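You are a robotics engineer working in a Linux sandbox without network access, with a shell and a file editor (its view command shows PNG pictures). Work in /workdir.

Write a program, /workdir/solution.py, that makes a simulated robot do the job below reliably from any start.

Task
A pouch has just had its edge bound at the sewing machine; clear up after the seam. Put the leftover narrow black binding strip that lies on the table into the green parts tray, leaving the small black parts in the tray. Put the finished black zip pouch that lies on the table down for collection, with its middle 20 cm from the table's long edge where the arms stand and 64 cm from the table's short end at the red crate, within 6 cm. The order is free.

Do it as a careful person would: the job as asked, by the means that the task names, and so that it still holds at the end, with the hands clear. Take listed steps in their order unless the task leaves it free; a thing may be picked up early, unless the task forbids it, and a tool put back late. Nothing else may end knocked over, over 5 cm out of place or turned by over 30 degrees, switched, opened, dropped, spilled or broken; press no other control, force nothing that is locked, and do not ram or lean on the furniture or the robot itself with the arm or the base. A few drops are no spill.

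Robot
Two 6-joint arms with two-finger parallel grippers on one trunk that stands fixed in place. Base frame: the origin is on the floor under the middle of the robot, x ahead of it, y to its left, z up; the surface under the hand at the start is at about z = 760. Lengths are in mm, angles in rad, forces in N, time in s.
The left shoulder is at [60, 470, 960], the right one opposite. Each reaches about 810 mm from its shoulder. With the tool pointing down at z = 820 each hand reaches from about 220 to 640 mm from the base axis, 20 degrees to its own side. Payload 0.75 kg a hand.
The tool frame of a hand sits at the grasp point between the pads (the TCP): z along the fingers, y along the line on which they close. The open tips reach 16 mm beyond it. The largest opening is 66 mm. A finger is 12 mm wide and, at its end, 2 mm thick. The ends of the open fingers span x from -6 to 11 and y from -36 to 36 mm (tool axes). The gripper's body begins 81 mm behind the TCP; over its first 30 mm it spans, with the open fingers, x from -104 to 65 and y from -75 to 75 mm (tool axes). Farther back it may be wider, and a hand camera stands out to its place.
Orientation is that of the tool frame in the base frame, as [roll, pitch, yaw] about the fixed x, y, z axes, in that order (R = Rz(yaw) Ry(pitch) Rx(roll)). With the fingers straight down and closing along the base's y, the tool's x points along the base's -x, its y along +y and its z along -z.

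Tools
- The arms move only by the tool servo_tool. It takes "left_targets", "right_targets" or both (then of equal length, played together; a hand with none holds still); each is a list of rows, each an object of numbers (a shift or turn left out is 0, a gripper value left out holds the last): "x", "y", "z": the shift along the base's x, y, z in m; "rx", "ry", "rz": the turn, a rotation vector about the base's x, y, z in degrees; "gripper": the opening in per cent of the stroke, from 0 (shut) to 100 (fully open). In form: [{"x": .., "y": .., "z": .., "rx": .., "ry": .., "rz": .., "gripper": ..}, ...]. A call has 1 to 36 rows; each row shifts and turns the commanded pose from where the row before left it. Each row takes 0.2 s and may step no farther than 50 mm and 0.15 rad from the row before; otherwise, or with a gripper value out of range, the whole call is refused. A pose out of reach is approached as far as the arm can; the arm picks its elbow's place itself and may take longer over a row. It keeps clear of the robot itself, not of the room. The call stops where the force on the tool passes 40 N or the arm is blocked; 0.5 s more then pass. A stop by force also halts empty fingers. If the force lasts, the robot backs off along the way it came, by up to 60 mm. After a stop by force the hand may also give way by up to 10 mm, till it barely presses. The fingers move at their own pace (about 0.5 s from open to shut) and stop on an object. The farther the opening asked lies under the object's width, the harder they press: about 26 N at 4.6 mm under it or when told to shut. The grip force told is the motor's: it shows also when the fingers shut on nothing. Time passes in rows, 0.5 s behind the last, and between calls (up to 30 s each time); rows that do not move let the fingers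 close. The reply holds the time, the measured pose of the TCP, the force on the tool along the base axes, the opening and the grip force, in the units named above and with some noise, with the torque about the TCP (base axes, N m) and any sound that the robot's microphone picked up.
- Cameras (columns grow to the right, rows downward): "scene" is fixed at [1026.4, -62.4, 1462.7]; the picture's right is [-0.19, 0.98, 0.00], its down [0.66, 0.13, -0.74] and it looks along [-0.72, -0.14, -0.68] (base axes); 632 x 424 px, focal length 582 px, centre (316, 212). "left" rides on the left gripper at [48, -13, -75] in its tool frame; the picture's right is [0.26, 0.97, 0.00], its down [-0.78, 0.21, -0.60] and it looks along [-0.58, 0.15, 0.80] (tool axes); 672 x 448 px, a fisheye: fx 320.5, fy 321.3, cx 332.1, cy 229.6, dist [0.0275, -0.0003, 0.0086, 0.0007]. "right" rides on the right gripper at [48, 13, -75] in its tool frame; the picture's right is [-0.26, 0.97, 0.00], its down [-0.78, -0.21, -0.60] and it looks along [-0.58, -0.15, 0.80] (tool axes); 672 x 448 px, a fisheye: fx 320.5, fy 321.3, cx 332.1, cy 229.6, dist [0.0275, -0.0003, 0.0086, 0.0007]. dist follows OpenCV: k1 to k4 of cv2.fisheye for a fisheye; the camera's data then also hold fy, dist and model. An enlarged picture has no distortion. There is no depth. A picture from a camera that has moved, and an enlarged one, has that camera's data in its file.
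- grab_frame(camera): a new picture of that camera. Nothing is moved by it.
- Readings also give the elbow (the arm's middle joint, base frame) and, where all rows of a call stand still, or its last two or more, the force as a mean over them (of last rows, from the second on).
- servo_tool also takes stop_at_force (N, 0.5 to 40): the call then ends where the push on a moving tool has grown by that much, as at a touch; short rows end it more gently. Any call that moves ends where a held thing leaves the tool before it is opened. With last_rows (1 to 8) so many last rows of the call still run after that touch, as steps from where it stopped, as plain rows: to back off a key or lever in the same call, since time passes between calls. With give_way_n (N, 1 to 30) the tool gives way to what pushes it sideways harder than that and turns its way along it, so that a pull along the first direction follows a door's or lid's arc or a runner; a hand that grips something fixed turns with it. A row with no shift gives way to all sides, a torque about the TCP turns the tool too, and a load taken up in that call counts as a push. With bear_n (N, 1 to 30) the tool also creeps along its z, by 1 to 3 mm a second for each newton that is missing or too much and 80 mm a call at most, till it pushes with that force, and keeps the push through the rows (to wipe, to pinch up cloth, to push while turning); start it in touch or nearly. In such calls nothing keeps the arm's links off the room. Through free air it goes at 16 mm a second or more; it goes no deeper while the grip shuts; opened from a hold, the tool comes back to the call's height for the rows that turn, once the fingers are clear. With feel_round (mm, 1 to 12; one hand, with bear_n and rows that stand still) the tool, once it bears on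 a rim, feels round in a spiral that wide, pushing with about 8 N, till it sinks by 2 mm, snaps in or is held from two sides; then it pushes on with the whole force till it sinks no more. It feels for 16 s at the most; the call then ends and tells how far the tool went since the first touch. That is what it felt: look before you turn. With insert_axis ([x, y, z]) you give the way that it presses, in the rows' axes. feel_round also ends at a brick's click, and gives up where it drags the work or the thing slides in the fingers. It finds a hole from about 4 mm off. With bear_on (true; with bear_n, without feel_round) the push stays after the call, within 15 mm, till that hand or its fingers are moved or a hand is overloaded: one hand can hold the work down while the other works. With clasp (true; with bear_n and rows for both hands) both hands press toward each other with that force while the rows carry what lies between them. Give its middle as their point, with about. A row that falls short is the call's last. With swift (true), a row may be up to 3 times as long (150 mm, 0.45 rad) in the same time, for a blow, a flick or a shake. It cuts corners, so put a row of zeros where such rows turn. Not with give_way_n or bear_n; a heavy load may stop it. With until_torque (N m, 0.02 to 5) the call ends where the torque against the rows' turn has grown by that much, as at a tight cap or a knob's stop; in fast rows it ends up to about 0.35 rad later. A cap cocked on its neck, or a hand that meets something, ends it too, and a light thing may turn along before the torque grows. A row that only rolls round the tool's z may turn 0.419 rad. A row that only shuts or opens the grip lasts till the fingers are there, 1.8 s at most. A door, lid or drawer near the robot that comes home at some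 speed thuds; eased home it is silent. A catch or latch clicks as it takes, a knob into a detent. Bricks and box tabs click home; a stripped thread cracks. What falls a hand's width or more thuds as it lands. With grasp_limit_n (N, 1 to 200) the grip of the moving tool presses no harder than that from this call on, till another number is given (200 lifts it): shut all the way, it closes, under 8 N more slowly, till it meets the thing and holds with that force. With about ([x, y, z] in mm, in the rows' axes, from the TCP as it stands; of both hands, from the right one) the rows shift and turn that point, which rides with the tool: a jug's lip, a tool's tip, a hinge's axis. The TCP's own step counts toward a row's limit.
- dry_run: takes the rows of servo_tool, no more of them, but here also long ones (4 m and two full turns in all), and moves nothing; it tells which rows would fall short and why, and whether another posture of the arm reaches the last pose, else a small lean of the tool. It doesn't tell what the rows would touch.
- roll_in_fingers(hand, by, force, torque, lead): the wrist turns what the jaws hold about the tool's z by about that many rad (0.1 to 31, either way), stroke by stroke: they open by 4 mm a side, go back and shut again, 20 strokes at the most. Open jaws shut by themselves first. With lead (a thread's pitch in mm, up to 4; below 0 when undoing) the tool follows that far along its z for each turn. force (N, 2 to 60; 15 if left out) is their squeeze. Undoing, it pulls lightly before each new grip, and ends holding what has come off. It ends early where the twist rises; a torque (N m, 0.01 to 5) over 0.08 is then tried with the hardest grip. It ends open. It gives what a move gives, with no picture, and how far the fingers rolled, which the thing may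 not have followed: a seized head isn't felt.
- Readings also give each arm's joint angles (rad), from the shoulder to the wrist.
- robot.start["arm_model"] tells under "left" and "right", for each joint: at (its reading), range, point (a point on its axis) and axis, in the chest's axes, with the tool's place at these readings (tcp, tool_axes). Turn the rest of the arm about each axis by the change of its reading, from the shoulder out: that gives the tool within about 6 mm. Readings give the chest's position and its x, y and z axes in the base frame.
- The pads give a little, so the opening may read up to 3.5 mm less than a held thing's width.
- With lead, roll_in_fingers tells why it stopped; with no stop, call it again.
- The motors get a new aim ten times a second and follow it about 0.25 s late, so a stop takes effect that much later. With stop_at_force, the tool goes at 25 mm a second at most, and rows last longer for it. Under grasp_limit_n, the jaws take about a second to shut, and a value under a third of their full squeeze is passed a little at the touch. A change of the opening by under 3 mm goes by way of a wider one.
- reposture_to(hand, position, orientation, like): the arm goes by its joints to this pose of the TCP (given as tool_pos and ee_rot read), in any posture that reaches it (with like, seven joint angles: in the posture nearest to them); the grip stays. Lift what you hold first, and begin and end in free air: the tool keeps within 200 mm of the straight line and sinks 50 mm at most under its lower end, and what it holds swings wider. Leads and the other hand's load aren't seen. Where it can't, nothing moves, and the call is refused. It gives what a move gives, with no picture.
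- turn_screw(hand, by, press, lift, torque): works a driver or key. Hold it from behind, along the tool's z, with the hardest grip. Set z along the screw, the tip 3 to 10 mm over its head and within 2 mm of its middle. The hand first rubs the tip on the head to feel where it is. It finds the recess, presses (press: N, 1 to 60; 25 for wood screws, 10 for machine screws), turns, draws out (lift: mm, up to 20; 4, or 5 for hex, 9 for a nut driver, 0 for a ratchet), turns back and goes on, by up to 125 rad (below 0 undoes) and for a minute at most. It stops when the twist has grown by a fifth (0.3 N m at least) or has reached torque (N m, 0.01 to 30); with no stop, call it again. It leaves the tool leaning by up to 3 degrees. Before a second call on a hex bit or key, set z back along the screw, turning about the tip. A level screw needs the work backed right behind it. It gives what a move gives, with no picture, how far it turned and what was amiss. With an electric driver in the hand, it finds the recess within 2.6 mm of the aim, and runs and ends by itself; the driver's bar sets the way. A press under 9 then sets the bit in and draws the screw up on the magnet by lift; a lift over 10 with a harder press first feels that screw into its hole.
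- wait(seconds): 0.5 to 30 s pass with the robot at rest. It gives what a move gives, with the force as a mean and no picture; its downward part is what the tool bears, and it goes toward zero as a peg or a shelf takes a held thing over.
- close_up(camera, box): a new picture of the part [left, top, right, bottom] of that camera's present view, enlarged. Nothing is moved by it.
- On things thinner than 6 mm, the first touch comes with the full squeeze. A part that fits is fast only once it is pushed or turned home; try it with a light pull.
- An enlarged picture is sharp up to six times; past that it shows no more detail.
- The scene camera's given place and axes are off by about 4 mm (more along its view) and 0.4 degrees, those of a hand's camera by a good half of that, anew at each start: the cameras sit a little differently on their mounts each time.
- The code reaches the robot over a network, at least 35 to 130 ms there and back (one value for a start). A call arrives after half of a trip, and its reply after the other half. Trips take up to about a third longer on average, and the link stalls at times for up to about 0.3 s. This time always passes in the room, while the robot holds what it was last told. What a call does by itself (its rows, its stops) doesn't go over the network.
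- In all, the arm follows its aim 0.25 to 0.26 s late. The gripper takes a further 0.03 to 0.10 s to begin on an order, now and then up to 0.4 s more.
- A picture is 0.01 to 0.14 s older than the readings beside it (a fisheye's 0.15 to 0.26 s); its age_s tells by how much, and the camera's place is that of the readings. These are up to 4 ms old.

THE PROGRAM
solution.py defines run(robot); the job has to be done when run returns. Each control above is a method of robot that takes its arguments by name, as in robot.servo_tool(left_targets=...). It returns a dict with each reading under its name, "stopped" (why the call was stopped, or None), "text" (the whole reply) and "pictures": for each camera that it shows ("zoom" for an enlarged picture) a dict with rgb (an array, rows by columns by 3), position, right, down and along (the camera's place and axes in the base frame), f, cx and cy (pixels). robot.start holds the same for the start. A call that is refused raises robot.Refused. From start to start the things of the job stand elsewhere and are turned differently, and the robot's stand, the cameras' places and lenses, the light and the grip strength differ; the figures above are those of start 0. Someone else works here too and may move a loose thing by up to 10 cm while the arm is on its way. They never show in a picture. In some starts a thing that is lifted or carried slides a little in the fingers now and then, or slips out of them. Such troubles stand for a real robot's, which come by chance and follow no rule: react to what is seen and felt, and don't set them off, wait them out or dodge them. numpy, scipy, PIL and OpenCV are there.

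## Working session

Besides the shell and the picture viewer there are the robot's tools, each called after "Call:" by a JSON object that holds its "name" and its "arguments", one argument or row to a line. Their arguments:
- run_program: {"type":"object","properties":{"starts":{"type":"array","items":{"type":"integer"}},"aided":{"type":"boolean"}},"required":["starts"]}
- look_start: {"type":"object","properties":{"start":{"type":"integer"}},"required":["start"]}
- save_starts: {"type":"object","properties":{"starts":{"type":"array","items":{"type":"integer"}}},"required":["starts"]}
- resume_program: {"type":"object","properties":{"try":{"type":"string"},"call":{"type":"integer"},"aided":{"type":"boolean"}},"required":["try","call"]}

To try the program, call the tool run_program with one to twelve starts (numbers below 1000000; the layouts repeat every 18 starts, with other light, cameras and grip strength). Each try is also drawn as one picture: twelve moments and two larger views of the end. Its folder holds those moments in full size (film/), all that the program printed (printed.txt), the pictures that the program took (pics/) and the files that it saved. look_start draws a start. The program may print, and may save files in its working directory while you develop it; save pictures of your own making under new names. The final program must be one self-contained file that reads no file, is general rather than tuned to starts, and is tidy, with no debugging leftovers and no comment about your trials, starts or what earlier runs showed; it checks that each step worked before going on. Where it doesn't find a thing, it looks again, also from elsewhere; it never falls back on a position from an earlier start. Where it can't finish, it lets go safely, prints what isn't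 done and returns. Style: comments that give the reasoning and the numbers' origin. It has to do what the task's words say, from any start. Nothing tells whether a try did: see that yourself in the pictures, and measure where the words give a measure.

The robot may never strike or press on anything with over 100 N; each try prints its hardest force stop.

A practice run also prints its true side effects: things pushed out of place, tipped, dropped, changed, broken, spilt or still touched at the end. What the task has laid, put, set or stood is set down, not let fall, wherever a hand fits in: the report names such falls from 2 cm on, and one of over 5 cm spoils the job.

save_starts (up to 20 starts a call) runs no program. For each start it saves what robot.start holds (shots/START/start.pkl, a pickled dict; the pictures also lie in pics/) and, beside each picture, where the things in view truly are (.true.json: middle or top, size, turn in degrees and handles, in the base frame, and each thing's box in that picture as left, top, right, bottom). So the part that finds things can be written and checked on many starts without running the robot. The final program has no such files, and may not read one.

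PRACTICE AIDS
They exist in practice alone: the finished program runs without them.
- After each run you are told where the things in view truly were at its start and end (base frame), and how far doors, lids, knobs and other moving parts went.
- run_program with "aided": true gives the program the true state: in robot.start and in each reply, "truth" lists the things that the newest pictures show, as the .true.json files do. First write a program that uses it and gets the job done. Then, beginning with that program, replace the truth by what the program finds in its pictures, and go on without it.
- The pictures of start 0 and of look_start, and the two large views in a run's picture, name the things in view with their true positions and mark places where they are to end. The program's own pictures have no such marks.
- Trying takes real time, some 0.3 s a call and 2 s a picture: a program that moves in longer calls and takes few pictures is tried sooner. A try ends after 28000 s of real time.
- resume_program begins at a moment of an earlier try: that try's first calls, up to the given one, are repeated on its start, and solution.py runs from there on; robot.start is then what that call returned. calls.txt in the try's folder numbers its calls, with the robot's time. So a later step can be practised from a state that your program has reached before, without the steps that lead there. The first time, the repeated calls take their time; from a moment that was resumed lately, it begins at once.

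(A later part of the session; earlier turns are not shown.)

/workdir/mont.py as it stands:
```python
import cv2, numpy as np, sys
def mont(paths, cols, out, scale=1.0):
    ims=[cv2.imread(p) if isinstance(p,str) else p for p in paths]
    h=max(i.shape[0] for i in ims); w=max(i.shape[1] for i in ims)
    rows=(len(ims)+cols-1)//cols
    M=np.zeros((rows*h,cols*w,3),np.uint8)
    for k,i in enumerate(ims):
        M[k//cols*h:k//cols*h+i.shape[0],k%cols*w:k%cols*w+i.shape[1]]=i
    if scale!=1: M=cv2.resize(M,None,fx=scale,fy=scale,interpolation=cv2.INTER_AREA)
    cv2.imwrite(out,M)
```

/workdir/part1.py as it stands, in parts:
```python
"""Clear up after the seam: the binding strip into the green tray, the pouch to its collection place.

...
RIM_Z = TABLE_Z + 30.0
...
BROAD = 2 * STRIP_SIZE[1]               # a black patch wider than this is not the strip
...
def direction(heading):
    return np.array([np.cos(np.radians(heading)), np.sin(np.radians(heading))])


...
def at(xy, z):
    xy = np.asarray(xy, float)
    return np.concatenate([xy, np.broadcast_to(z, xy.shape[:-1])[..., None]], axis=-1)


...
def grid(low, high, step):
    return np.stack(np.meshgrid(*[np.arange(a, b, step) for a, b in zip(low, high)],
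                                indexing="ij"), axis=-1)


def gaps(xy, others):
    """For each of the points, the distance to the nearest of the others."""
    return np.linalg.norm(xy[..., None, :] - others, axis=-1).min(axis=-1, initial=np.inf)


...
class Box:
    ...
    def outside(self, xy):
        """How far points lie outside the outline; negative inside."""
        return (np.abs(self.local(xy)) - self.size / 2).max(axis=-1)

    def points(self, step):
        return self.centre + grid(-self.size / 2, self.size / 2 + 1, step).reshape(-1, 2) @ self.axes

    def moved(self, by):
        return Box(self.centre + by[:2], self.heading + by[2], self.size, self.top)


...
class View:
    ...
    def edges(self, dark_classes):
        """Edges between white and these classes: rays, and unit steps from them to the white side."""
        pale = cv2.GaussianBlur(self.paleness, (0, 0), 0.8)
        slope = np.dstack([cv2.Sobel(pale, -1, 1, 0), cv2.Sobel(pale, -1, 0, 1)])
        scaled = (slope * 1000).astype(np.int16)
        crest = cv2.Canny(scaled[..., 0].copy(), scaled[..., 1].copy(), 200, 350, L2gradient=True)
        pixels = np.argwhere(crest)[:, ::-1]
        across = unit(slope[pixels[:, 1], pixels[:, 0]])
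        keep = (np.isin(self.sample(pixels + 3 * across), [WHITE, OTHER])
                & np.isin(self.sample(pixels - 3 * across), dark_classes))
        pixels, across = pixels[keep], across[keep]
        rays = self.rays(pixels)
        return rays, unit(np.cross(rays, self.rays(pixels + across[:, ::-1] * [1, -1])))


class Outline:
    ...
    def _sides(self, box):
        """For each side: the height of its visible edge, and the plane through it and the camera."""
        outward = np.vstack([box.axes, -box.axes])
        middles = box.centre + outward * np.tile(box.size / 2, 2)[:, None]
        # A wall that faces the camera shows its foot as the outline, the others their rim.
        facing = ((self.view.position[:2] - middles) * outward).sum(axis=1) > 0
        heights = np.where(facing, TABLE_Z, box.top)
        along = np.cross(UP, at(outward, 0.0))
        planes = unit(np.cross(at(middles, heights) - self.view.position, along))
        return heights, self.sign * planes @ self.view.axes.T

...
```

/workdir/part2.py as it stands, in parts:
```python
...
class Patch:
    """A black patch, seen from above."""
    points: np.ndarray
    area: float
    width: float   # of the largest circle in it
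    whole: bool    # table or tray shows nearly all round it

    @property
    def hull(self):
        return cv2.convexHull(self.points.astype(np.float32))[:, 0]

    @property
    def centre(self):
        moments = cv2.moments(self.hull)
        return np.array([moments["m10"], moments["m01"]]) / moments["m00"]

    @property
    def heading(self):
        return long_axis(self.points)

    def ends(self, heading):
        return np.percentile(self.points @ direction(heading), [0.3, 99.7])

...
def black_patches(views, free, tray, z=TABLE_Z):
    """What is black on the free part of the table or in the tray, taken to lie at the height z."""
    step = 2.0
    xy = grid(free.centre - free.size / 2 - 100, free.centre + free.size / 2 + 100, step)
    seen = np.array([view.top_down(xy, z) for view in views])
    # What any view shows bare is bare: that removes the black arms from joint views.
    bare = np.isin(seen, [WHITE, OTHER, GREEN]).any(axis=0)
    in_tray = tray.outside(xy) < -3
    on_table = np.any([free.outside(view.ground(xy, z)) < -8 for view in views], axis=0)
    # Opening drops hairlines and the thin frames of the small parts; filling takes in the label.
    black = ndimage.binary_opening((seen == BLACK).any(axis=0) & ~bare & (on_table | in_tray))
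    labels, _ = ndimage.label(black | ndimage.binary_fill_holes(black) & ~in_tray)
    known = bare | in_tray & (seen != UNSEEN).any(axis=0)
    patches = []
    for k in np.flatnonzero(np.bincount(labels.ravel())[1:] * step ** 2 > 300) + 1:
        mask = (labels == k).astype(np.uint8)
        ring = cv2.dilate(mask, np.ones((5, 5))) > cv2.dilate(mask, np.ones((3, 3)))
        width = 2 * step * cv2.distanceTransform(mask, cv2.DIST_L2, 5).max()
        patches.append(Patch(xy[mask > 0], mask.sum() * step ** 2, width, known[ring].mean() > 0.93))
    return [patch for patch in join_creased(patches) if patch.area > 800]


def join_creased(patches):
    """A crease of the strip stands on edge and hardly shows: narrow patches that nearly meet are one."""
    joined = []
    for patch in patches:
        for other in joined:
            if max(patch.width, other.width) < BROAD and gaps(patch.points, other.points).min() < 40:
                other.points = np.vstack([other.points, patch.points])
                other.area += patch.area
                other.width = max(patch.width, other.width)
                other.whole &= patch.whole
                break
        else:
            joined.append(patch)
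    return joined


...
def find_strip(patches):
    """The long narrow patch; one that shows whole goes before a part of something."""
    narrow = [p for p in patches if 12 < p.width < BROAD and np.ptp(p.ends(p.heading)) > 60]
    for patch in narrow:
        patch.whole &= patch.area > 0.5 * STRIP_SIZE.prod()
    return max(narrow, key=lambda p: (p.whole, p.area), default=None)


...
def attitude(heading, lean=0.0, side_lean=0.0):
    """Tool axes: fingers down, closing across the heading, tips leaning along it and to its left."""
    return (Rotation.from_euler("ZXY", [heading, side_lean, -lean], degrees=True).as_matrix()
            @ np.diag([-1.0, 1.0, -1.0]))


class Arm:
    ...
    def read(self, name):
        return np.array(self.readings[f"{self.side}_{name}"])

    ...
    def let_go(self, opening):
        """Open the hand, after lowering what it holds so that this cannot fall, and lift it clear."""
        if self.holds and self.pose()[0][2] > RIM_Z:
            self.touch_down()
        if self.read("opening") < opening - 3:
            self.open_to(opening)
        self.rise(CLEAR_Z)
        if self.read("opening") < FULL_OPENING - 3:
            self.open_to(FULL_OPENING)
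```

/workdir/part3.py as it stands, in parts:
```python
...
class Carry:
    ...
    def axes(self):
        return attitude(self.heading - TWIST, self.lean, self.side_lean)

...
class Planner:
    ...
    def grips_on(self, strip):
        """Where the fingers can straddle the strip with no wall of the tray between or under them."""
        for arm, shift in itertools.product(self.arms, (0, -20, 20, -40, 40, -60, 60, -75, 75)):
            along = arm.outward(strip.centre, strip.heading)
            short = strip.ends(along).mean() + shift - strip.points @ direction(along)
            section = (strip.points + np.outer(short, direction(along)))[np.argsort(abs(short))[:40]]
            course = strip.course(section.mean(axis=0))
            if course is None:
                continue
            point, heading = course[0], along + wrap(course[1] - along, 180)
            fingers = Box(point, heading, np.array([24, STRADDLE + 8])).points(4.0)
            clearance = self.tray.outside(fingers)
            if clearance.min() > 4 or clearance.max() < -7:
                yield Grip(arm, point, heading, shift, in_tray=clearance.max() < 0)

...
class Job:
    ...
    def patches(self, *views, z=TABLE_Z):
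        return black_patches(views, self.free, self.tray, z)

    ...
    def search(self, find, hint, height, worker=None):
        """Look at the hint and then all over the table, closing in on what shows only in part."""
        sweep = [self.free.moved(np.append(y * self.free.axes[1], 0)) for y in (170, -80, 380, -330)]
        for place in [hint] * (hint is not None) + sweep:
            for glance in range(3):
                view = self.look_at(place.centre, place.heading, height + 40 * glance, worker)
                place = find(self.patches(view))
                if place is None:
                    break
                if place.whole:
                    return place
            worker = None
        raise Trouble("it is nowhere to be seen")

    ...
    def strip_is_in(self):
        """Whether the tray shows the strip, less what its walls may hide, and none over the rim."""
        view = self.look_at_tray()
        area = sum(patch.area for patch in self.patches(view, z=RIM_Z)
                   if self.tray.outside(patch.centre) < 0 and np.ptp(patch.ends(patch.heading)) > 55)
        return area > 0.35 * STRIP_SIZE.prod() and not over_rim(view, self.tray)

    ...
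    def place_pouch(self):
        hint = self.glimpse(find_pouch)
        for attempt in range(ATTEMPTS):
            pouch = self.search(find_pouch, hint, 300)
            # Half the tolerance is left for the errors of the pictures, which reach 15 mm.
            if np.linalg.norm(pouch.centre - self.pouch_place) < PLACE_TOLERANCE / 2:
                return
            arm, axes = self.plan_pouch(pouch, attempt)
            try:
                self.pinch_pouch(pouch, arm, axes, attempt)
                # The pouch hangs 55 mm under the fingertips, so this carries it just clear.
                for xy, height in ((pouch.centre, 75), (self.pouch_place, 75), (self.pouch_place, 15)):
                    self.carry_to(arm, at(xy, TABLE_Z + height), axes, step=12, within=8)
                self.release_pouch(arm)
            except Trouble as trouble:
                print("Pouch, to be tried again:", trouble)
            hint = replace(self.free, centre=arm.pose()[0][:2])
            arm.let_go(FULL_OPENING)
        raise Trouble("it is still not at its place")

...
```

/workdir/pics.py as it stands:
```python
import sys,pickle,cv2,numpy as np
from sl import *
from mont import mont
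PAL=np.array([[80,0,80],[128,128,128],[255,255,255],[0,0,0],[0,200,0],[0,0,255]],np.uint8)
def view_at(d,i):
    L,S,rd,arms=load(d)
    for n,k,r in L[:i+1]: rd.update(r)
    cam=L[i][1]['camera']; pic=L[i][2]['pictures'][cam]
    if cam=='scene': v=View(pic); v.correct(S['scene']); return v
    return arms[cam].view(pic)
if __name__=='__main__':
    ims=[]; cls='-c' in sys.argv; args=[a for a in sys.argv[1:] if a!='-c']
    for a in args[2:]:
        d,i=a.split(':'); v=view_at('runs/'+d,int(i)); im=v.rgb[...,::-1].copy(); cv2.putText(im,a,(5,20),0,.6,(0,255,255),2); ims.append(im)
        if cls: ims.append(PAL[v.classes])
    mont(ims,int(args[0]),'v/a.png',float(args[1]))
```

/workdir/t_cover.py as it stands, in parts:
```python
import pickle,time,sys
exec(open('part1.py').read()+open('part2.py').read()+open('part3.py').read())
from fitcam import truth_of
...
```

Call:
{"name": "run_program", "arguments": {
  "starts": [181,184,182],
  "aided": true
}}

```text
start 181: the program ran to its end; ended at 215 s after 146 calls; force stops 0; side effects: none; picture: runs/017_start181/film.png
truly, at the start (base frame, mm): binding strip at the needle middle [498.0, -69.0, 761.0]; green parts tray middle [397.0, 68.0, 775.0], turned -157.0 degrees; pouch at the needle middle [570.0, -390.0, 766.0]; table back strip top [382.0, -80.0, 760.0], turned 90.0 degrees; black strap slider middle [322.0, 65.0, 766.0], turned -83.0 degrees; black strap slider middle [369.0, 85.0, 766.0], turned -120.0 degrees; black strap slider middle [342.0, 17.0, 766.0], turned 28.0 degrees; black strap slider middle [388.0, 36.0, 766.0], turned -9.0 degrees; black strap slider middle [415.0, 104.0, 766.0], turned -157.0 degrees; black strap slider middle [435.0, 56.0, 766.0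], turned -46.0 degrees; hand brush middle [434.0, 359.0, 799.0], turned 90.0 degrees; presser foot lifter middle [765.0, -155.0, 902.0], turned to 84.5 degrees (shut 0.0, open 85.0)
truly, at the end (base frame, mm): binding strip at the needle middle [395.0, 74.0, 771.0]; green parts tray middle [394.0, 75.0, 775.0], turned -156.0 degrees; pouch at the needle middle [446.0, -140.0, 765.0]; table back strip top [382.0, -80.0, 760.0], turned 90.0 degrees; hand brush middle [434.0, 359.0, 799.0], turned 90.0 degrees; red thread cone middle [610.0, 415.0, 890.0], turned 90.0 degrees; black strap slider middle [411.0, 110.0, 766.0], turned -156.0 degrees; black strap slider middle [365.0, 90.0, 766.0], turned -119.0 degrees; black strap slider middle [319.0, 69.0, 766.0], turned -82.0 degrees; black strap slider middle [432.0, 63.0, 766.0], turned -45.0 degrees; black strap slider middle [386.0, 42.0, 766.0], turned -8.0 degrees
truly, parts that move: presser foot lifter turns from 0 (shut) to 85 (open) degrees: 84.5 at the start, 84.5 to 84.5 on the way, 84.5 at the end; foot pressure knob turns from -180 (shut) to 180 (open) degrees: 0 at the start, 0 to 0 on the way, 0 at the end; needle lamp switch turns from -40 (shut) to 40 (open) degrees: -40 at the start, -40 to -40 on the way, -40 at the end; bobbin winder spindle turns from 0 (shut) to 360 (open) degrees: 0 at the start, 0 to 0 on the way, 0 at the end; presser foot slides from 0 (shut) to 14 (open) mm: 11.7 at the start, 11.7 to 11.7 on the way, 11.7 at the end; needle bar slides from -1 (shut) to 34 (open) mm: 0 at the start, 0 to 0 on the way, 0 at the end; bobbin cover plate slides from 0 (shut) to 58 (open) mm: 0 at the start, 0 to 0 on the way, 0 at the end
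Strip, to be tried again: it has slipped out of the fingers
Pouch, to be tried again: it is no longer where it was seen

start 184: the program ran to its end; ended at 210 s after 131 calls; force stops 0; side effects: none; picture: runs/017_start184/film.png
truly, at the start (base frame, mm): binding strip at the needle middle [498.0, -19.0, 761.0]; green parts tray middle [497.0, 141.0, 775.0], turned -97.0 degrees; pouch at the needle middle [570.0, -340.0, 766.0]; table back strip top [382.0, -30.0, 760.0], turned 90.0 degrees; black strap slider middle [469.0, 124.0, 766.0], turned -60.0 degrees; black strap slider middle [475.0, 174.0, 766.0], turned -97.0 degrees; black strap slider middle [463.0, 75.0, 766.0], turned -23.0 degrees; hand brush middle [382.0, 348.0, 799.0], turned 90.0 degrees; black strap slider middle [520.0, 118.0, 766.0], turned 51.0 degrees; black strap slider middle [526.0, 168.0, 766.0], turned 14.0 degrees; black strap slider middle [515.0, 69.0, 766.0], turned 88.0 degrees
truly, at the end (base frame, mm): binding strip at the needle middle [515.0, 226.0, 785.0]; green parts tray middle [497.0, 141.0, 775.0], turned -97.0 degrees; pouch at the needle middle [442.0, -90.0, 766.0]; table back strip top [382.0, -30.0, 760.0], turned 90.0 degrees; hand brush middle [382.0, 348.0, 799.0], turned 90.0 degrees; red thread cone middle [610.0, 465.0, 890.0], turned 90.0 degrees; black strap slider middle [475.0, 174.0, 766.0], turned -97.0 degrees; black strap slider middle [526.0, 168.0, 766.0], turned 14.0 degrees; black strap slider middle [468.0, 124.0, 766.0], turned -59.0 degrees; black strap slider middle [520.0, 118.0, 766.0], turned 51.0 degrees; black strap slider middle [463.0, 75.0, 766.0], turned -23.0 degrees
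truly, parts that move: presser foot lifter turns from 0 (shut) to 85 (open) degrees: 84.5 at the start, 84.5 to 84.5 on the way, 84.5 at the end; presser foot slides from 0 (shut) to 14 (open) mm: 11.7 at the start, 11.7 to 11.7 on the way, 11.7 at the end; foot pressure knob turns from -180 (shut) to 180 (open) degrees: 0 at the start, 0 to 0 on the way, 0 at the end; needle lamp switch turns from -40 (shut) to 40 (open) degrees: -40 at the start, -40 to -40 on the way, -40 at the end; bobbin cover plate slides from 0 (shut) to 58 (open) mm: 0 at the start, 0 to 0 on the way, 0 at the end; needle bar slides from -1 (shut) to 34 (open) mm: 0 at the start, 0 to 0 on the way, 0 at the end; bobbin winder spindle turns from 0 (shut) to 360 (open) degrees: 0 at the start, 0 to 0 on the way, 0 at the end; bobbin winder latch turns from -35 (shut) to 10 (open) degrees: -35 at the start, -35 to -35 on the way, -35 at the end
Not done: putting the strip into the tray: it is nowhere to be seen

start 182: the program ran to its end; ended at 169 s after 103 calls; force stops 0; side effects: none; picture: runs/017_start182/film.png
truly, at the start (base frame, mm): binding strip at the needle middle [498.0, -19.0, 761.0]; green parts tray middle [515.0, 164.0, 775.0], turned 166.0 degrees; pouch at the needle middle [570.0, -340.0, 766.0]; table back strip top [382.0, -30.0, 760.0], turned 90.0 degrees; black strap slider middle [454.0, 207.0, 766.0], turned -120.0 degrees; black strap slider middle [441.0, 156.0, 766.0], turned -9.0 degrees; black strap slider middle [502.0, 194.0, 766.0], turned -157.0 degrees; black strap slider middle [489.0, 144.0, 766.0], turned -46.0 degrees; black strap slider middle [551.0, 182.0, 766.0], turned 166.0 degrees; black strap slider middle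 [538.0, 131.0, 766.0], turned -83.0 degrees; hand brush middle [518.0, 409.0, 799.0], turned 90.0 degrees; red thread cone middle [610.0, 465.0, 890.0], turned 90.0 degrees; presser foot lifter middle [765.0, -105.0, 902.0], turned to 84.5 degrees (shut 0.0, open 85.0)
truly, at the end (base frame, mm): binding strip at the needle middle [516.0, 170.0, 771.0]; green parts tray middle [515.0, 164.0, 775.0], turned 166.0 degrees; pouch at the needle middle [452.0, -77.0, 765.0]; table back strip top [382.0, -30.0, 760.0], turned 90.0 degrees; hand brush middle [518.0, 409.0, 799.0], turned 90.0 degrees; red thread cone middle [610.0, 465.0, 890.0], turned 90.0 degrees; black strap slider middle [454.0, 207.0, 766.0], turned -120.0 degrees; black strap slider middle [502.0, 194.0, 766.0], turned -157.0 degrees; black strap slider middle [441.0, 156.0, 766.0], turned -9.0 degrees; black strap slider middle [489.0, 144.0, 766.0], turned -46.0 degrees; black strap slider middle [551.0, 182.0, 766.0], turned 166.0 degrees
truly, parts that move: presser foot lifter turns from 0 (shut) to 85 (open) degrees: 84.5 at the start, 84.5 to 84.5 on the way, 84.5 at the end; presser foot slides from 0 (shut) to 14 (open) mm: 11.7 at the start, 11.7 to 11.7 on the way, 11.7 at the end; foot pressure knob turns from -180 (shut) to 180 (open) degrees: 0 at the start, 0 to 0 on the way, 0 at the end; needle lamp switch turns from -40 (shut) to 40 (open) degrees: -40 at the start, -40 to -40 on the way, -40 at the end; bobbin cover plate slides from 0 (shut) to 58 (open) mm: 0 at the start, 0 to 0 on the way, 0 at the end; bobbin winder spindle turns from 0 (shut) to 360 (open) degrees: 0 at the start, 0 to 0 on the way, 0 at the end; bobbin winder latch turns from -35 (shut) to 10 (open)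 degrees: -35 at the start, -35 to -35 on the way, -35 at the end; handwheel turns from 0 (shut) to 360 (open) degrees: 0 at the start, 0 to 0 on the way, 0 at the end
```

```bash
cd /workdir && cat runs/017_start184/notes.txt | cut -c1-200; python summ.py 017
```

```text
[10] calibrate .. from 10 -> True Box([494. 141.],82.4) [ 445.2 -100.2] cpu12.5
[10] survey from 0 -> None cpu13.8
[10] glimpse find_strip from 10 -> Patch([496. -18.],-4,a3760,w20,True) cpu0.4
[10] plan Patch([496. -18.],-4,a3760,w20,True) from 10 -> Carry(right,[496. -17.],s0,h-4,l25,0,to table[390.   0.]h0) cpu7.7
[13] search find_strip Patch([496. -18.],-4,a3760,w20,True) 170 right from 10 -> Patch([497. -16.],-5,a4020,w22,True) cpu0.4
[13] plan Patch([497. -16.],-5,a4020,w22,True) from 13 -> Carry(right,[478. -14.],s-20,h-6,l20,0,to table[390.   0.]h0) cpu7.3
[17] strip_under_hand Patch([497. -16.],-5,a4020,w22,True) grip 0 from 16 -> [477.4 -18.6] cpu0.4
[25] pinch_strip Patch([497. -16.],-5,a4020,w22,True) Carry(right,[478. -14.],s-20,h-6,l20,0,to table[390.   0.]h0) 0 from 13 -> None cpu0.5
[32] tray_has_moved from 29 -> False Box([494. 141.],82.4) cpu1.2
[37] lay_strip Patch([497. -16.],-5,a4020,w22,True) Carry(right,[478. -14.],s-20,h-6,l20,0,to table[390.   0.]h0) from 25 -> Carry(right,[478. -14.],s-20,h-6,l20,0,to table[390.   0.]h0) cpu1.3
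[44] look_at_tray from 41 -> view Box([495. 145.],83.0) cpu0.8
[44] strip_is_in from 41 -> False cpu0.9
[46] search find_strip Box([371.  -0.],-13.0) 170 left from 44 -> Patch([383.  -1.],-0,a3588,w24,True) cpu0.4
[46] plan Patch([383.  -1.],-0,a3588,w24,True) from 46 -> Carry(left,[384.  -2.],s0,h-0,l0,0,to tray[495. 145.]h-97) cpu0.1
[48] look_at_tray left from 46 -> view Box([496. 150.],81.8) cpu0.7
[48] plan Patch([383.  -1.],-0,a3588,w24,True) from 48 -> Carry(left,[384.  -2.],s0,h-0,l0,0,to tray[496. 150.]h-98) cpu0.1
[54] strip_under_hand Patch([383.  -1.],-0,a3588,w24,True) grip 1 from 53 -> [384.2   1.6] cpu0.3
[65] pinch_strip Patch([383.  -1.],-0,a3588,w24,True) Carry(left,[384.  -2.],s0,h-0,l0,0,to tray[496. 150.]h-98) 1 from 48 -> None cpu0.4
[65] FAULT along-38
[72] tray_has_moved from 69 -> False Box([496. 150.],81.8) cpu1.2
[81] lay_strip Patch([383.  -1.],-0,a3588,w24,True) Carry(left,[384.  -2.],s0,h-0,l0,0,to tray[496. 150.]h-98) from 65 -> Carry(left,[384.  -2.],s0,h-0,l0,0,to tray[496. 150.]h-98) cpu1.3
[87] look_at_tray from 85 -> view Box([493. 150.],83.9) cpu0.7
[87] strip_is_in from 85 -> False cpu0.9
[102] search find_strip Box([502. 187.],-111.0) 170 left from 87 RAISED Trouble('it is nowhere to be seen')
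[102] stow_strip from 10 RAISED Trouble('it is nowhere to be seen')
[102] glimpse find_pouch from 102 -> Patch([ 570. -347.],-4,a40812,w186,True) cpu0.5
[104] search find_pouch Patch([ 570. -347.],-4,a40812,w186,True) 300 from 102 -> Patch([ 569. -343.],-10,a43808,w200,True) cpu0.4
[104] plan_pouch Patch([ 569. -343.],-10,a43808,w200,True) 0 from 104 -> (..) cpu0.0
[118] pinch_pouch Patch([ 569. -343.],-10,a43808,w200,True) right axes 0 from 104 -> None cpu0.3
[127] release_pouch right from 123 -> None cpu0.2
[130] search find_pouch Box([447. -99.],-0.1) 300 from 128 -> Patch([443. -96.],-3,a42900,w196,True) cpu0.3
[130] place_pouch from 102 -> None cpu1.8
[131] clear_hands from 130 -> None cpu0.0
181 L1:
  [27] r s0,h-6,l15,16,to tray open 1.9
   lay_strip RAISED Trouble('it has slipped out of the fingers') end [-86 -71 760] [ 103 -121  760] top 770 o0.1 in=False
  [54] r s20,h-1,l20,0,to table open 1.8
  [86] r s0,h-6,l25,8,to tray open 1.4 hang [-93   4 -19] [ 89 -14 -28] end [-97   5 766] [ 95 -15 764] top 779 o1.5 in=True
   pinch_pouch RAISED Trouble('it is no longer where it was seen')
  [113] pouch open 65.7
  [133] pouch open 3.2 off [-4. 10.] top 792 stops []
182 L2:
  [23] r s-20,h-6,l25,0,to table open 2.0
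  [54] l s0,h13,l0,0,to tray open 1.7 hang [-110   17  -16] [ 63   2 -34] end [-96  15 765] [ 96  -3 764] top 781 o1.5 in=True
  [90] pouch open 3.5 off [ 2. 23.] top 791 stops []
184 L4:
  [25] r s-20,h-6,l20,0,to table open 1.7 in=False
  [65] l s0,h-0,l0,0,to tray open 1.9 hang [-146   35   -5] [  4 -14 -58] end [-175   44  780] [  9 -10 786] top 800 o1.3 in=False
   search RAISED Trouble('it is nowhere to be seen')
   stow_strip RAISED Trouble('it is nowhere to be seen')
  [118] pouch open 3.9 off [-8. 10.] top 792 stops []
```

View /workdir/runs/017_start184/film.png

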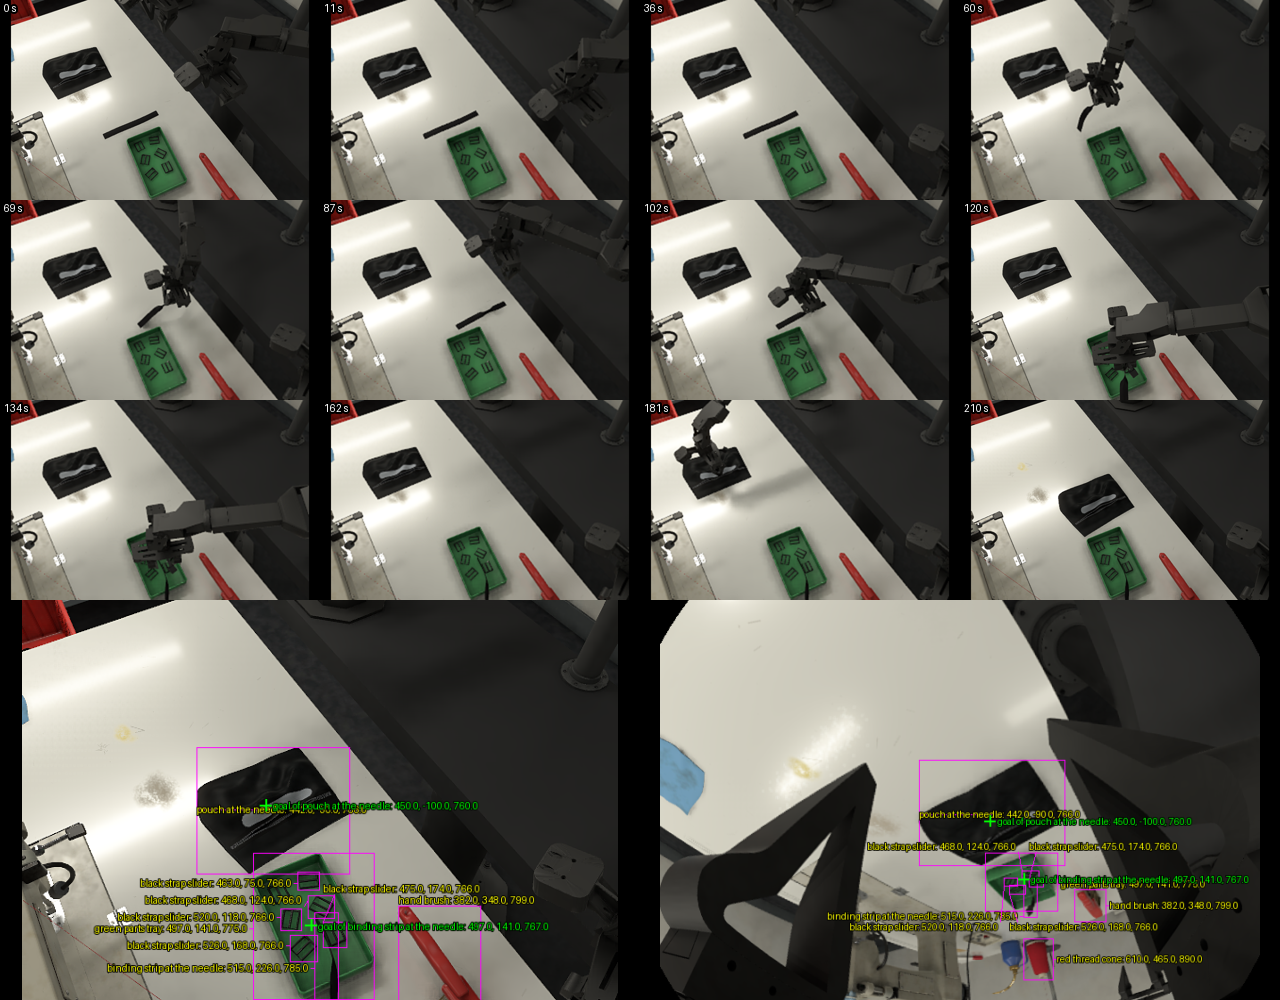

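```bash
cd /workdir && python sl.py runs/017_start184 76 102 | cut -c1-170; python pics.py 2 1.0 -c 017_start184:87 017_start184:89
```

```text
76 l 1 [-1  1 -8] [504.1 200.9 839.5] [-1.11e+02  1.00e-01  1.00e-01] F [-5  4  4] 1.3  [-22 -64 -58] [46 79 -4] top854
77 l 4 [  0   1 -32] [504.6 198.7 808.2] [-111.4    0.3   -0.3] F [ 3 -2  5] 1.3  [-22 -66 -33] [45 79 -5] top823
78 l 3 [ -5 -25  -1] [498.6 177.8 803.4] [-111.3   -0.3   -0.2] F [-16  11   2] 1.3  [-23 -54 -11] [46 78 -5] top817
79 l 1 [ 1 -4  4] [500.9 174.3 806.8] [-1.112e+02  0.000e+00  1.000e-01] F [-17  13   1] 1.3  [-24 -51 -15] [47 78 -5] top821
80 l 4 [  1  13 -30] [502.2 184.7 781.6] [-1.11e+02  1.00e-01  1.00e-01] F [ 3 -2  5] 1.3  [-25 -60   4] [49 79  5] top800
81 l 1 [ 0  3 -5] [501.7 187.4 776.6] [-1.11e+02  1.00e-01  2.00e-01] F [ 3 -3  6] 1.3  [-23 -60   4] [51 76 18] top799
82 l 2 [0 0 0] [501.6 187.4 776.2] [-1.11e+02  1.00e-01  2.00e-01] F [ 4 -2  0] 32.3  [-17 -57  -5] [45 90  4] top809
83 l 7 [  0   0 104] [496.9 191.7 854.6] [-111.2   -2.5    0.7] F [-1  0 -8] 32.3  [-10 -59 -69] [ 66 117 -78] top800
84 l 2 [ 4 -4 25] [504.1 186.9 879.3] [-110.9   -0.2    0. ] F [-1  0 -8] 32.3  [-18 -54 -93] [ 58 122 -99] top800
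85 l 2 [0 0 0] [504.3 186.7 881.1] [-110.9    0.    -0. ] F [ 9 -5 -4] 65.8  [-18 -54 -95] [  58  122 -101] top800
86 l 3 [-30  -6  69] [479.6 181.3 951.9] [-98.8   1.   10.7] F [-2  1 -7] 65.8  [   6  -48 -166] [  82  128 -172] top800
87 grab_frame left
88 l 3 [  9  39 -22] [487.9 219.  933.6] [-110.3   -0.4    9.3] F [ 20 -14   2] 65.8  [  -2  -86 -148] [  74   90 -154] top800
89 grab_frame left
90 l 12 [-156 -297   33] [341.7 -84.3 980.8] [-56.3   3.2 -39.5] F [-6 16 -1] 65.8  [ 144  217 -195] [ 220  393 -201] top800
91 grab_frame left
92 l 13 [ -6 499  23] [ 323.9  410.5 1001.7] [-69.4  -2.4 -10.7] F [ 6 -2 -4] 65.8  [ 238 -102 -222] [ 162 -278 -216] top800
93 r 12 [ 66 401 -92] [397.3 -20.9 932.5] [  0.5  -1.3 -12.2] F [-16 -24  -6] 65.6  [  89  154 -147] [ 165  330 -153] top800
94 grab_frame right
95 r 7 [  73 -251   -2] [ 461.6 -269.1  919.3] [-0.5 -1.1 11.6] F [ 5  2 -4] 65.6  [  24  402 -133] [ 100  578 -139] top800
96 grab_frame right
97 r 13 [-136 -154   81] [ 335.6 -419.9 1008.3] [70.4  2.3 -9.2] F [14  2  4] 65.6  [ 150  553 -222] [ 226  729 -228] top800
98 l 12 [ 127 -274  -72] [453.2 153.3 931.6] [-1.1  2.9  3.9] F [-15  13  -4] 65.8  [  33  -20 -146] [ 109  156 -152] top800
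99 grab_frame left
100 l 12 [-125  270   68] [ 330.   411.6 1001.6] [-69.8  -2.7  -8.8] F [12 -1  2] 65.8  [ 232 -103 -222] [ 156 -279 -216] top800
101 r 13 [133 -99 -78] [ 457.1 -518.7  934.1] [ 0.9 -1.2  8.5] F [-18   2  -4] 65.6  [  29  652 -148] [ 105  828 -154] top800
102 grab_frame right
```

View /workdir/v/a.png

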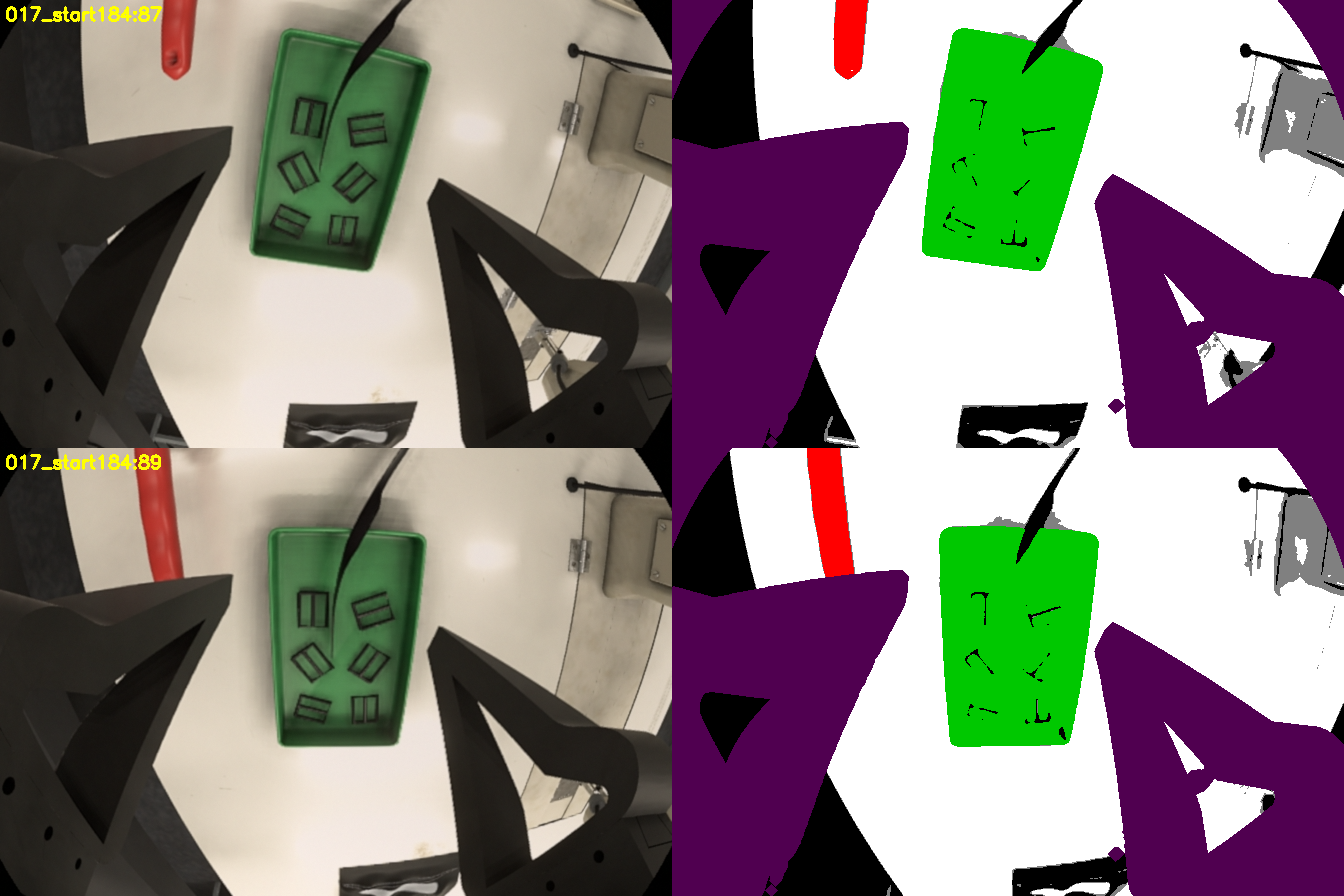

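```bash
cd /workdir && python - <<'E'
def sub(f,a,b):
    s=open(f).read(); assert s.count(a)==1,(f,a,s.count(a)); open(f,'w').write(s.replace(a,b))
sub('part1.py','"""Clear up after the seam: the binding strip into the green tray, the pouch to its collection place.','"""Clear up after the seam: the binding strip into the green tray, the pouch out for collection.')
sub('part1.py','''        return self.centre + grid(-self.size / 2, self.size / 2 + 1, step).reshape(-1, 2) @ self.axes''','''        local = grid(-self.size / 2, self.size / 2 + 1, step).reshape(-1, 2)
        return self.centre + local @ self.axes''')
sub('part1.py','"""Edges between white and these classes: rays, and unit steps from them to the white side."""','"""Edges between white and these classes: rays, and unit steps from them to the white."""')
sub('part1.py','"""For each side: the height of its visible edge, and the plane through it and the camera."""','"""For each side: the height of its visible edge, and the plane through that and the eye."""'.replace('that and the eye','it and the lens'))
sub('part2.py','''        patches.append(Patch(xy[mask > 0], mask.sum() * step ** 2, width, known[ring].mean() > 0.93))''','''        whole = known[ring].mean() > 0.93
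        patches.append(Patch(xy[mask > 0], mask.sum() * step ** 2, width, whole))''')
sub('part2.py','"""A crease of the strip stands on edge and hardly shows: narrow patches that nearly meet are one."""','"""Join narrow patches that nearly meet: a crease in the strip stands on edge, unseen."""')
sub('part2.py','''            if max(patch.width, other.width) < BROAD and gaps(patch.points, other.points).min() < 40:''','''            narrow = max(patch.width, other.width) < BROAD
            if narrow and gaps(patch.points, other.points).min() < 40:''')
sub('part2.py','''    """Tool axes: fingers down, closing across the heading, tips leaning along it and to its left."""''','''    """Tool axes: fingers down, closing across the heading, tips leaning ahead and to the left."""''')
sub('part2.py','"""Open the hand, after lowering what it holds so that this cannot fall, and lift it clear."""','"""Lower what the hand holds, so that this cannot fall; then open it and lift it clear."""')
sub('part3.py','"""Where the fingers can straddle the strip with no wall of the tray between or under them."""','"""Where the fingers can straddle the strip, clear of the tray\'s walls."""')
sub('part3.py','''            section = (strip.points + np.outer(short, direction(along)))[np.argsort(abs(short))[:40]]
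            course = strip.course(section.mean(axis=0))''','''            section = strip.points + np.outer(short, direction(along))
            course = strip.course(section[np.argsort(abs(short))[:40]].mean(axis=0))''')
sub('part3.py','''        sweep = [self.free.moved(np.append(y * self.free.axes[1], 0)) for y in (170, -80, 380, -330)]''','''        sweep = [self.free.moved(at(y * self.free.axes[1], 0.0)) for y in (170, -80, 380, -330)]''')
sub('part3.py','''        area = sum(patch.area for patch in self.patches(view, z=RIM_Z)
                   if self.tray.outside(patch.centre) < 0 and np.ptp(patch.ends(patch.heading)) > 55)''','''        area = sum(patch.area for patch in self.patches(view, z=RIM_Z)
                   if self.tray.outside(patch.centre) < 0 and patch.length > 55)''')
sub('part2.py','''    def ends(self, heading):''','''    @property
    def length(self):
        return np.ptp(self.ends(self.heading))

    def ends(self, heading):''')
sub('part2.py','np.ptp(p.ends(p.heading)) > 60','p.length > 60')
sub('part3.py','''                for xy, height in ((pouch.centre, 75), (self.pouch_place, 75), (self.pouch_place, 15)):''','''                way = (pouch.centre, 75), (self.pouch_place, 75), (self.pouch_place, 15)
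                for xy, height in way:''')
E
awk 'length>100{print FILENAME":"FNR": "length}' part1.py part2.py part3.py; cat part1.py part2.py part3.py dbg.py > solution.py && python -c "import ast;ast.parse(open('solution.py').read())" && echo ok
```

```text
ok
```

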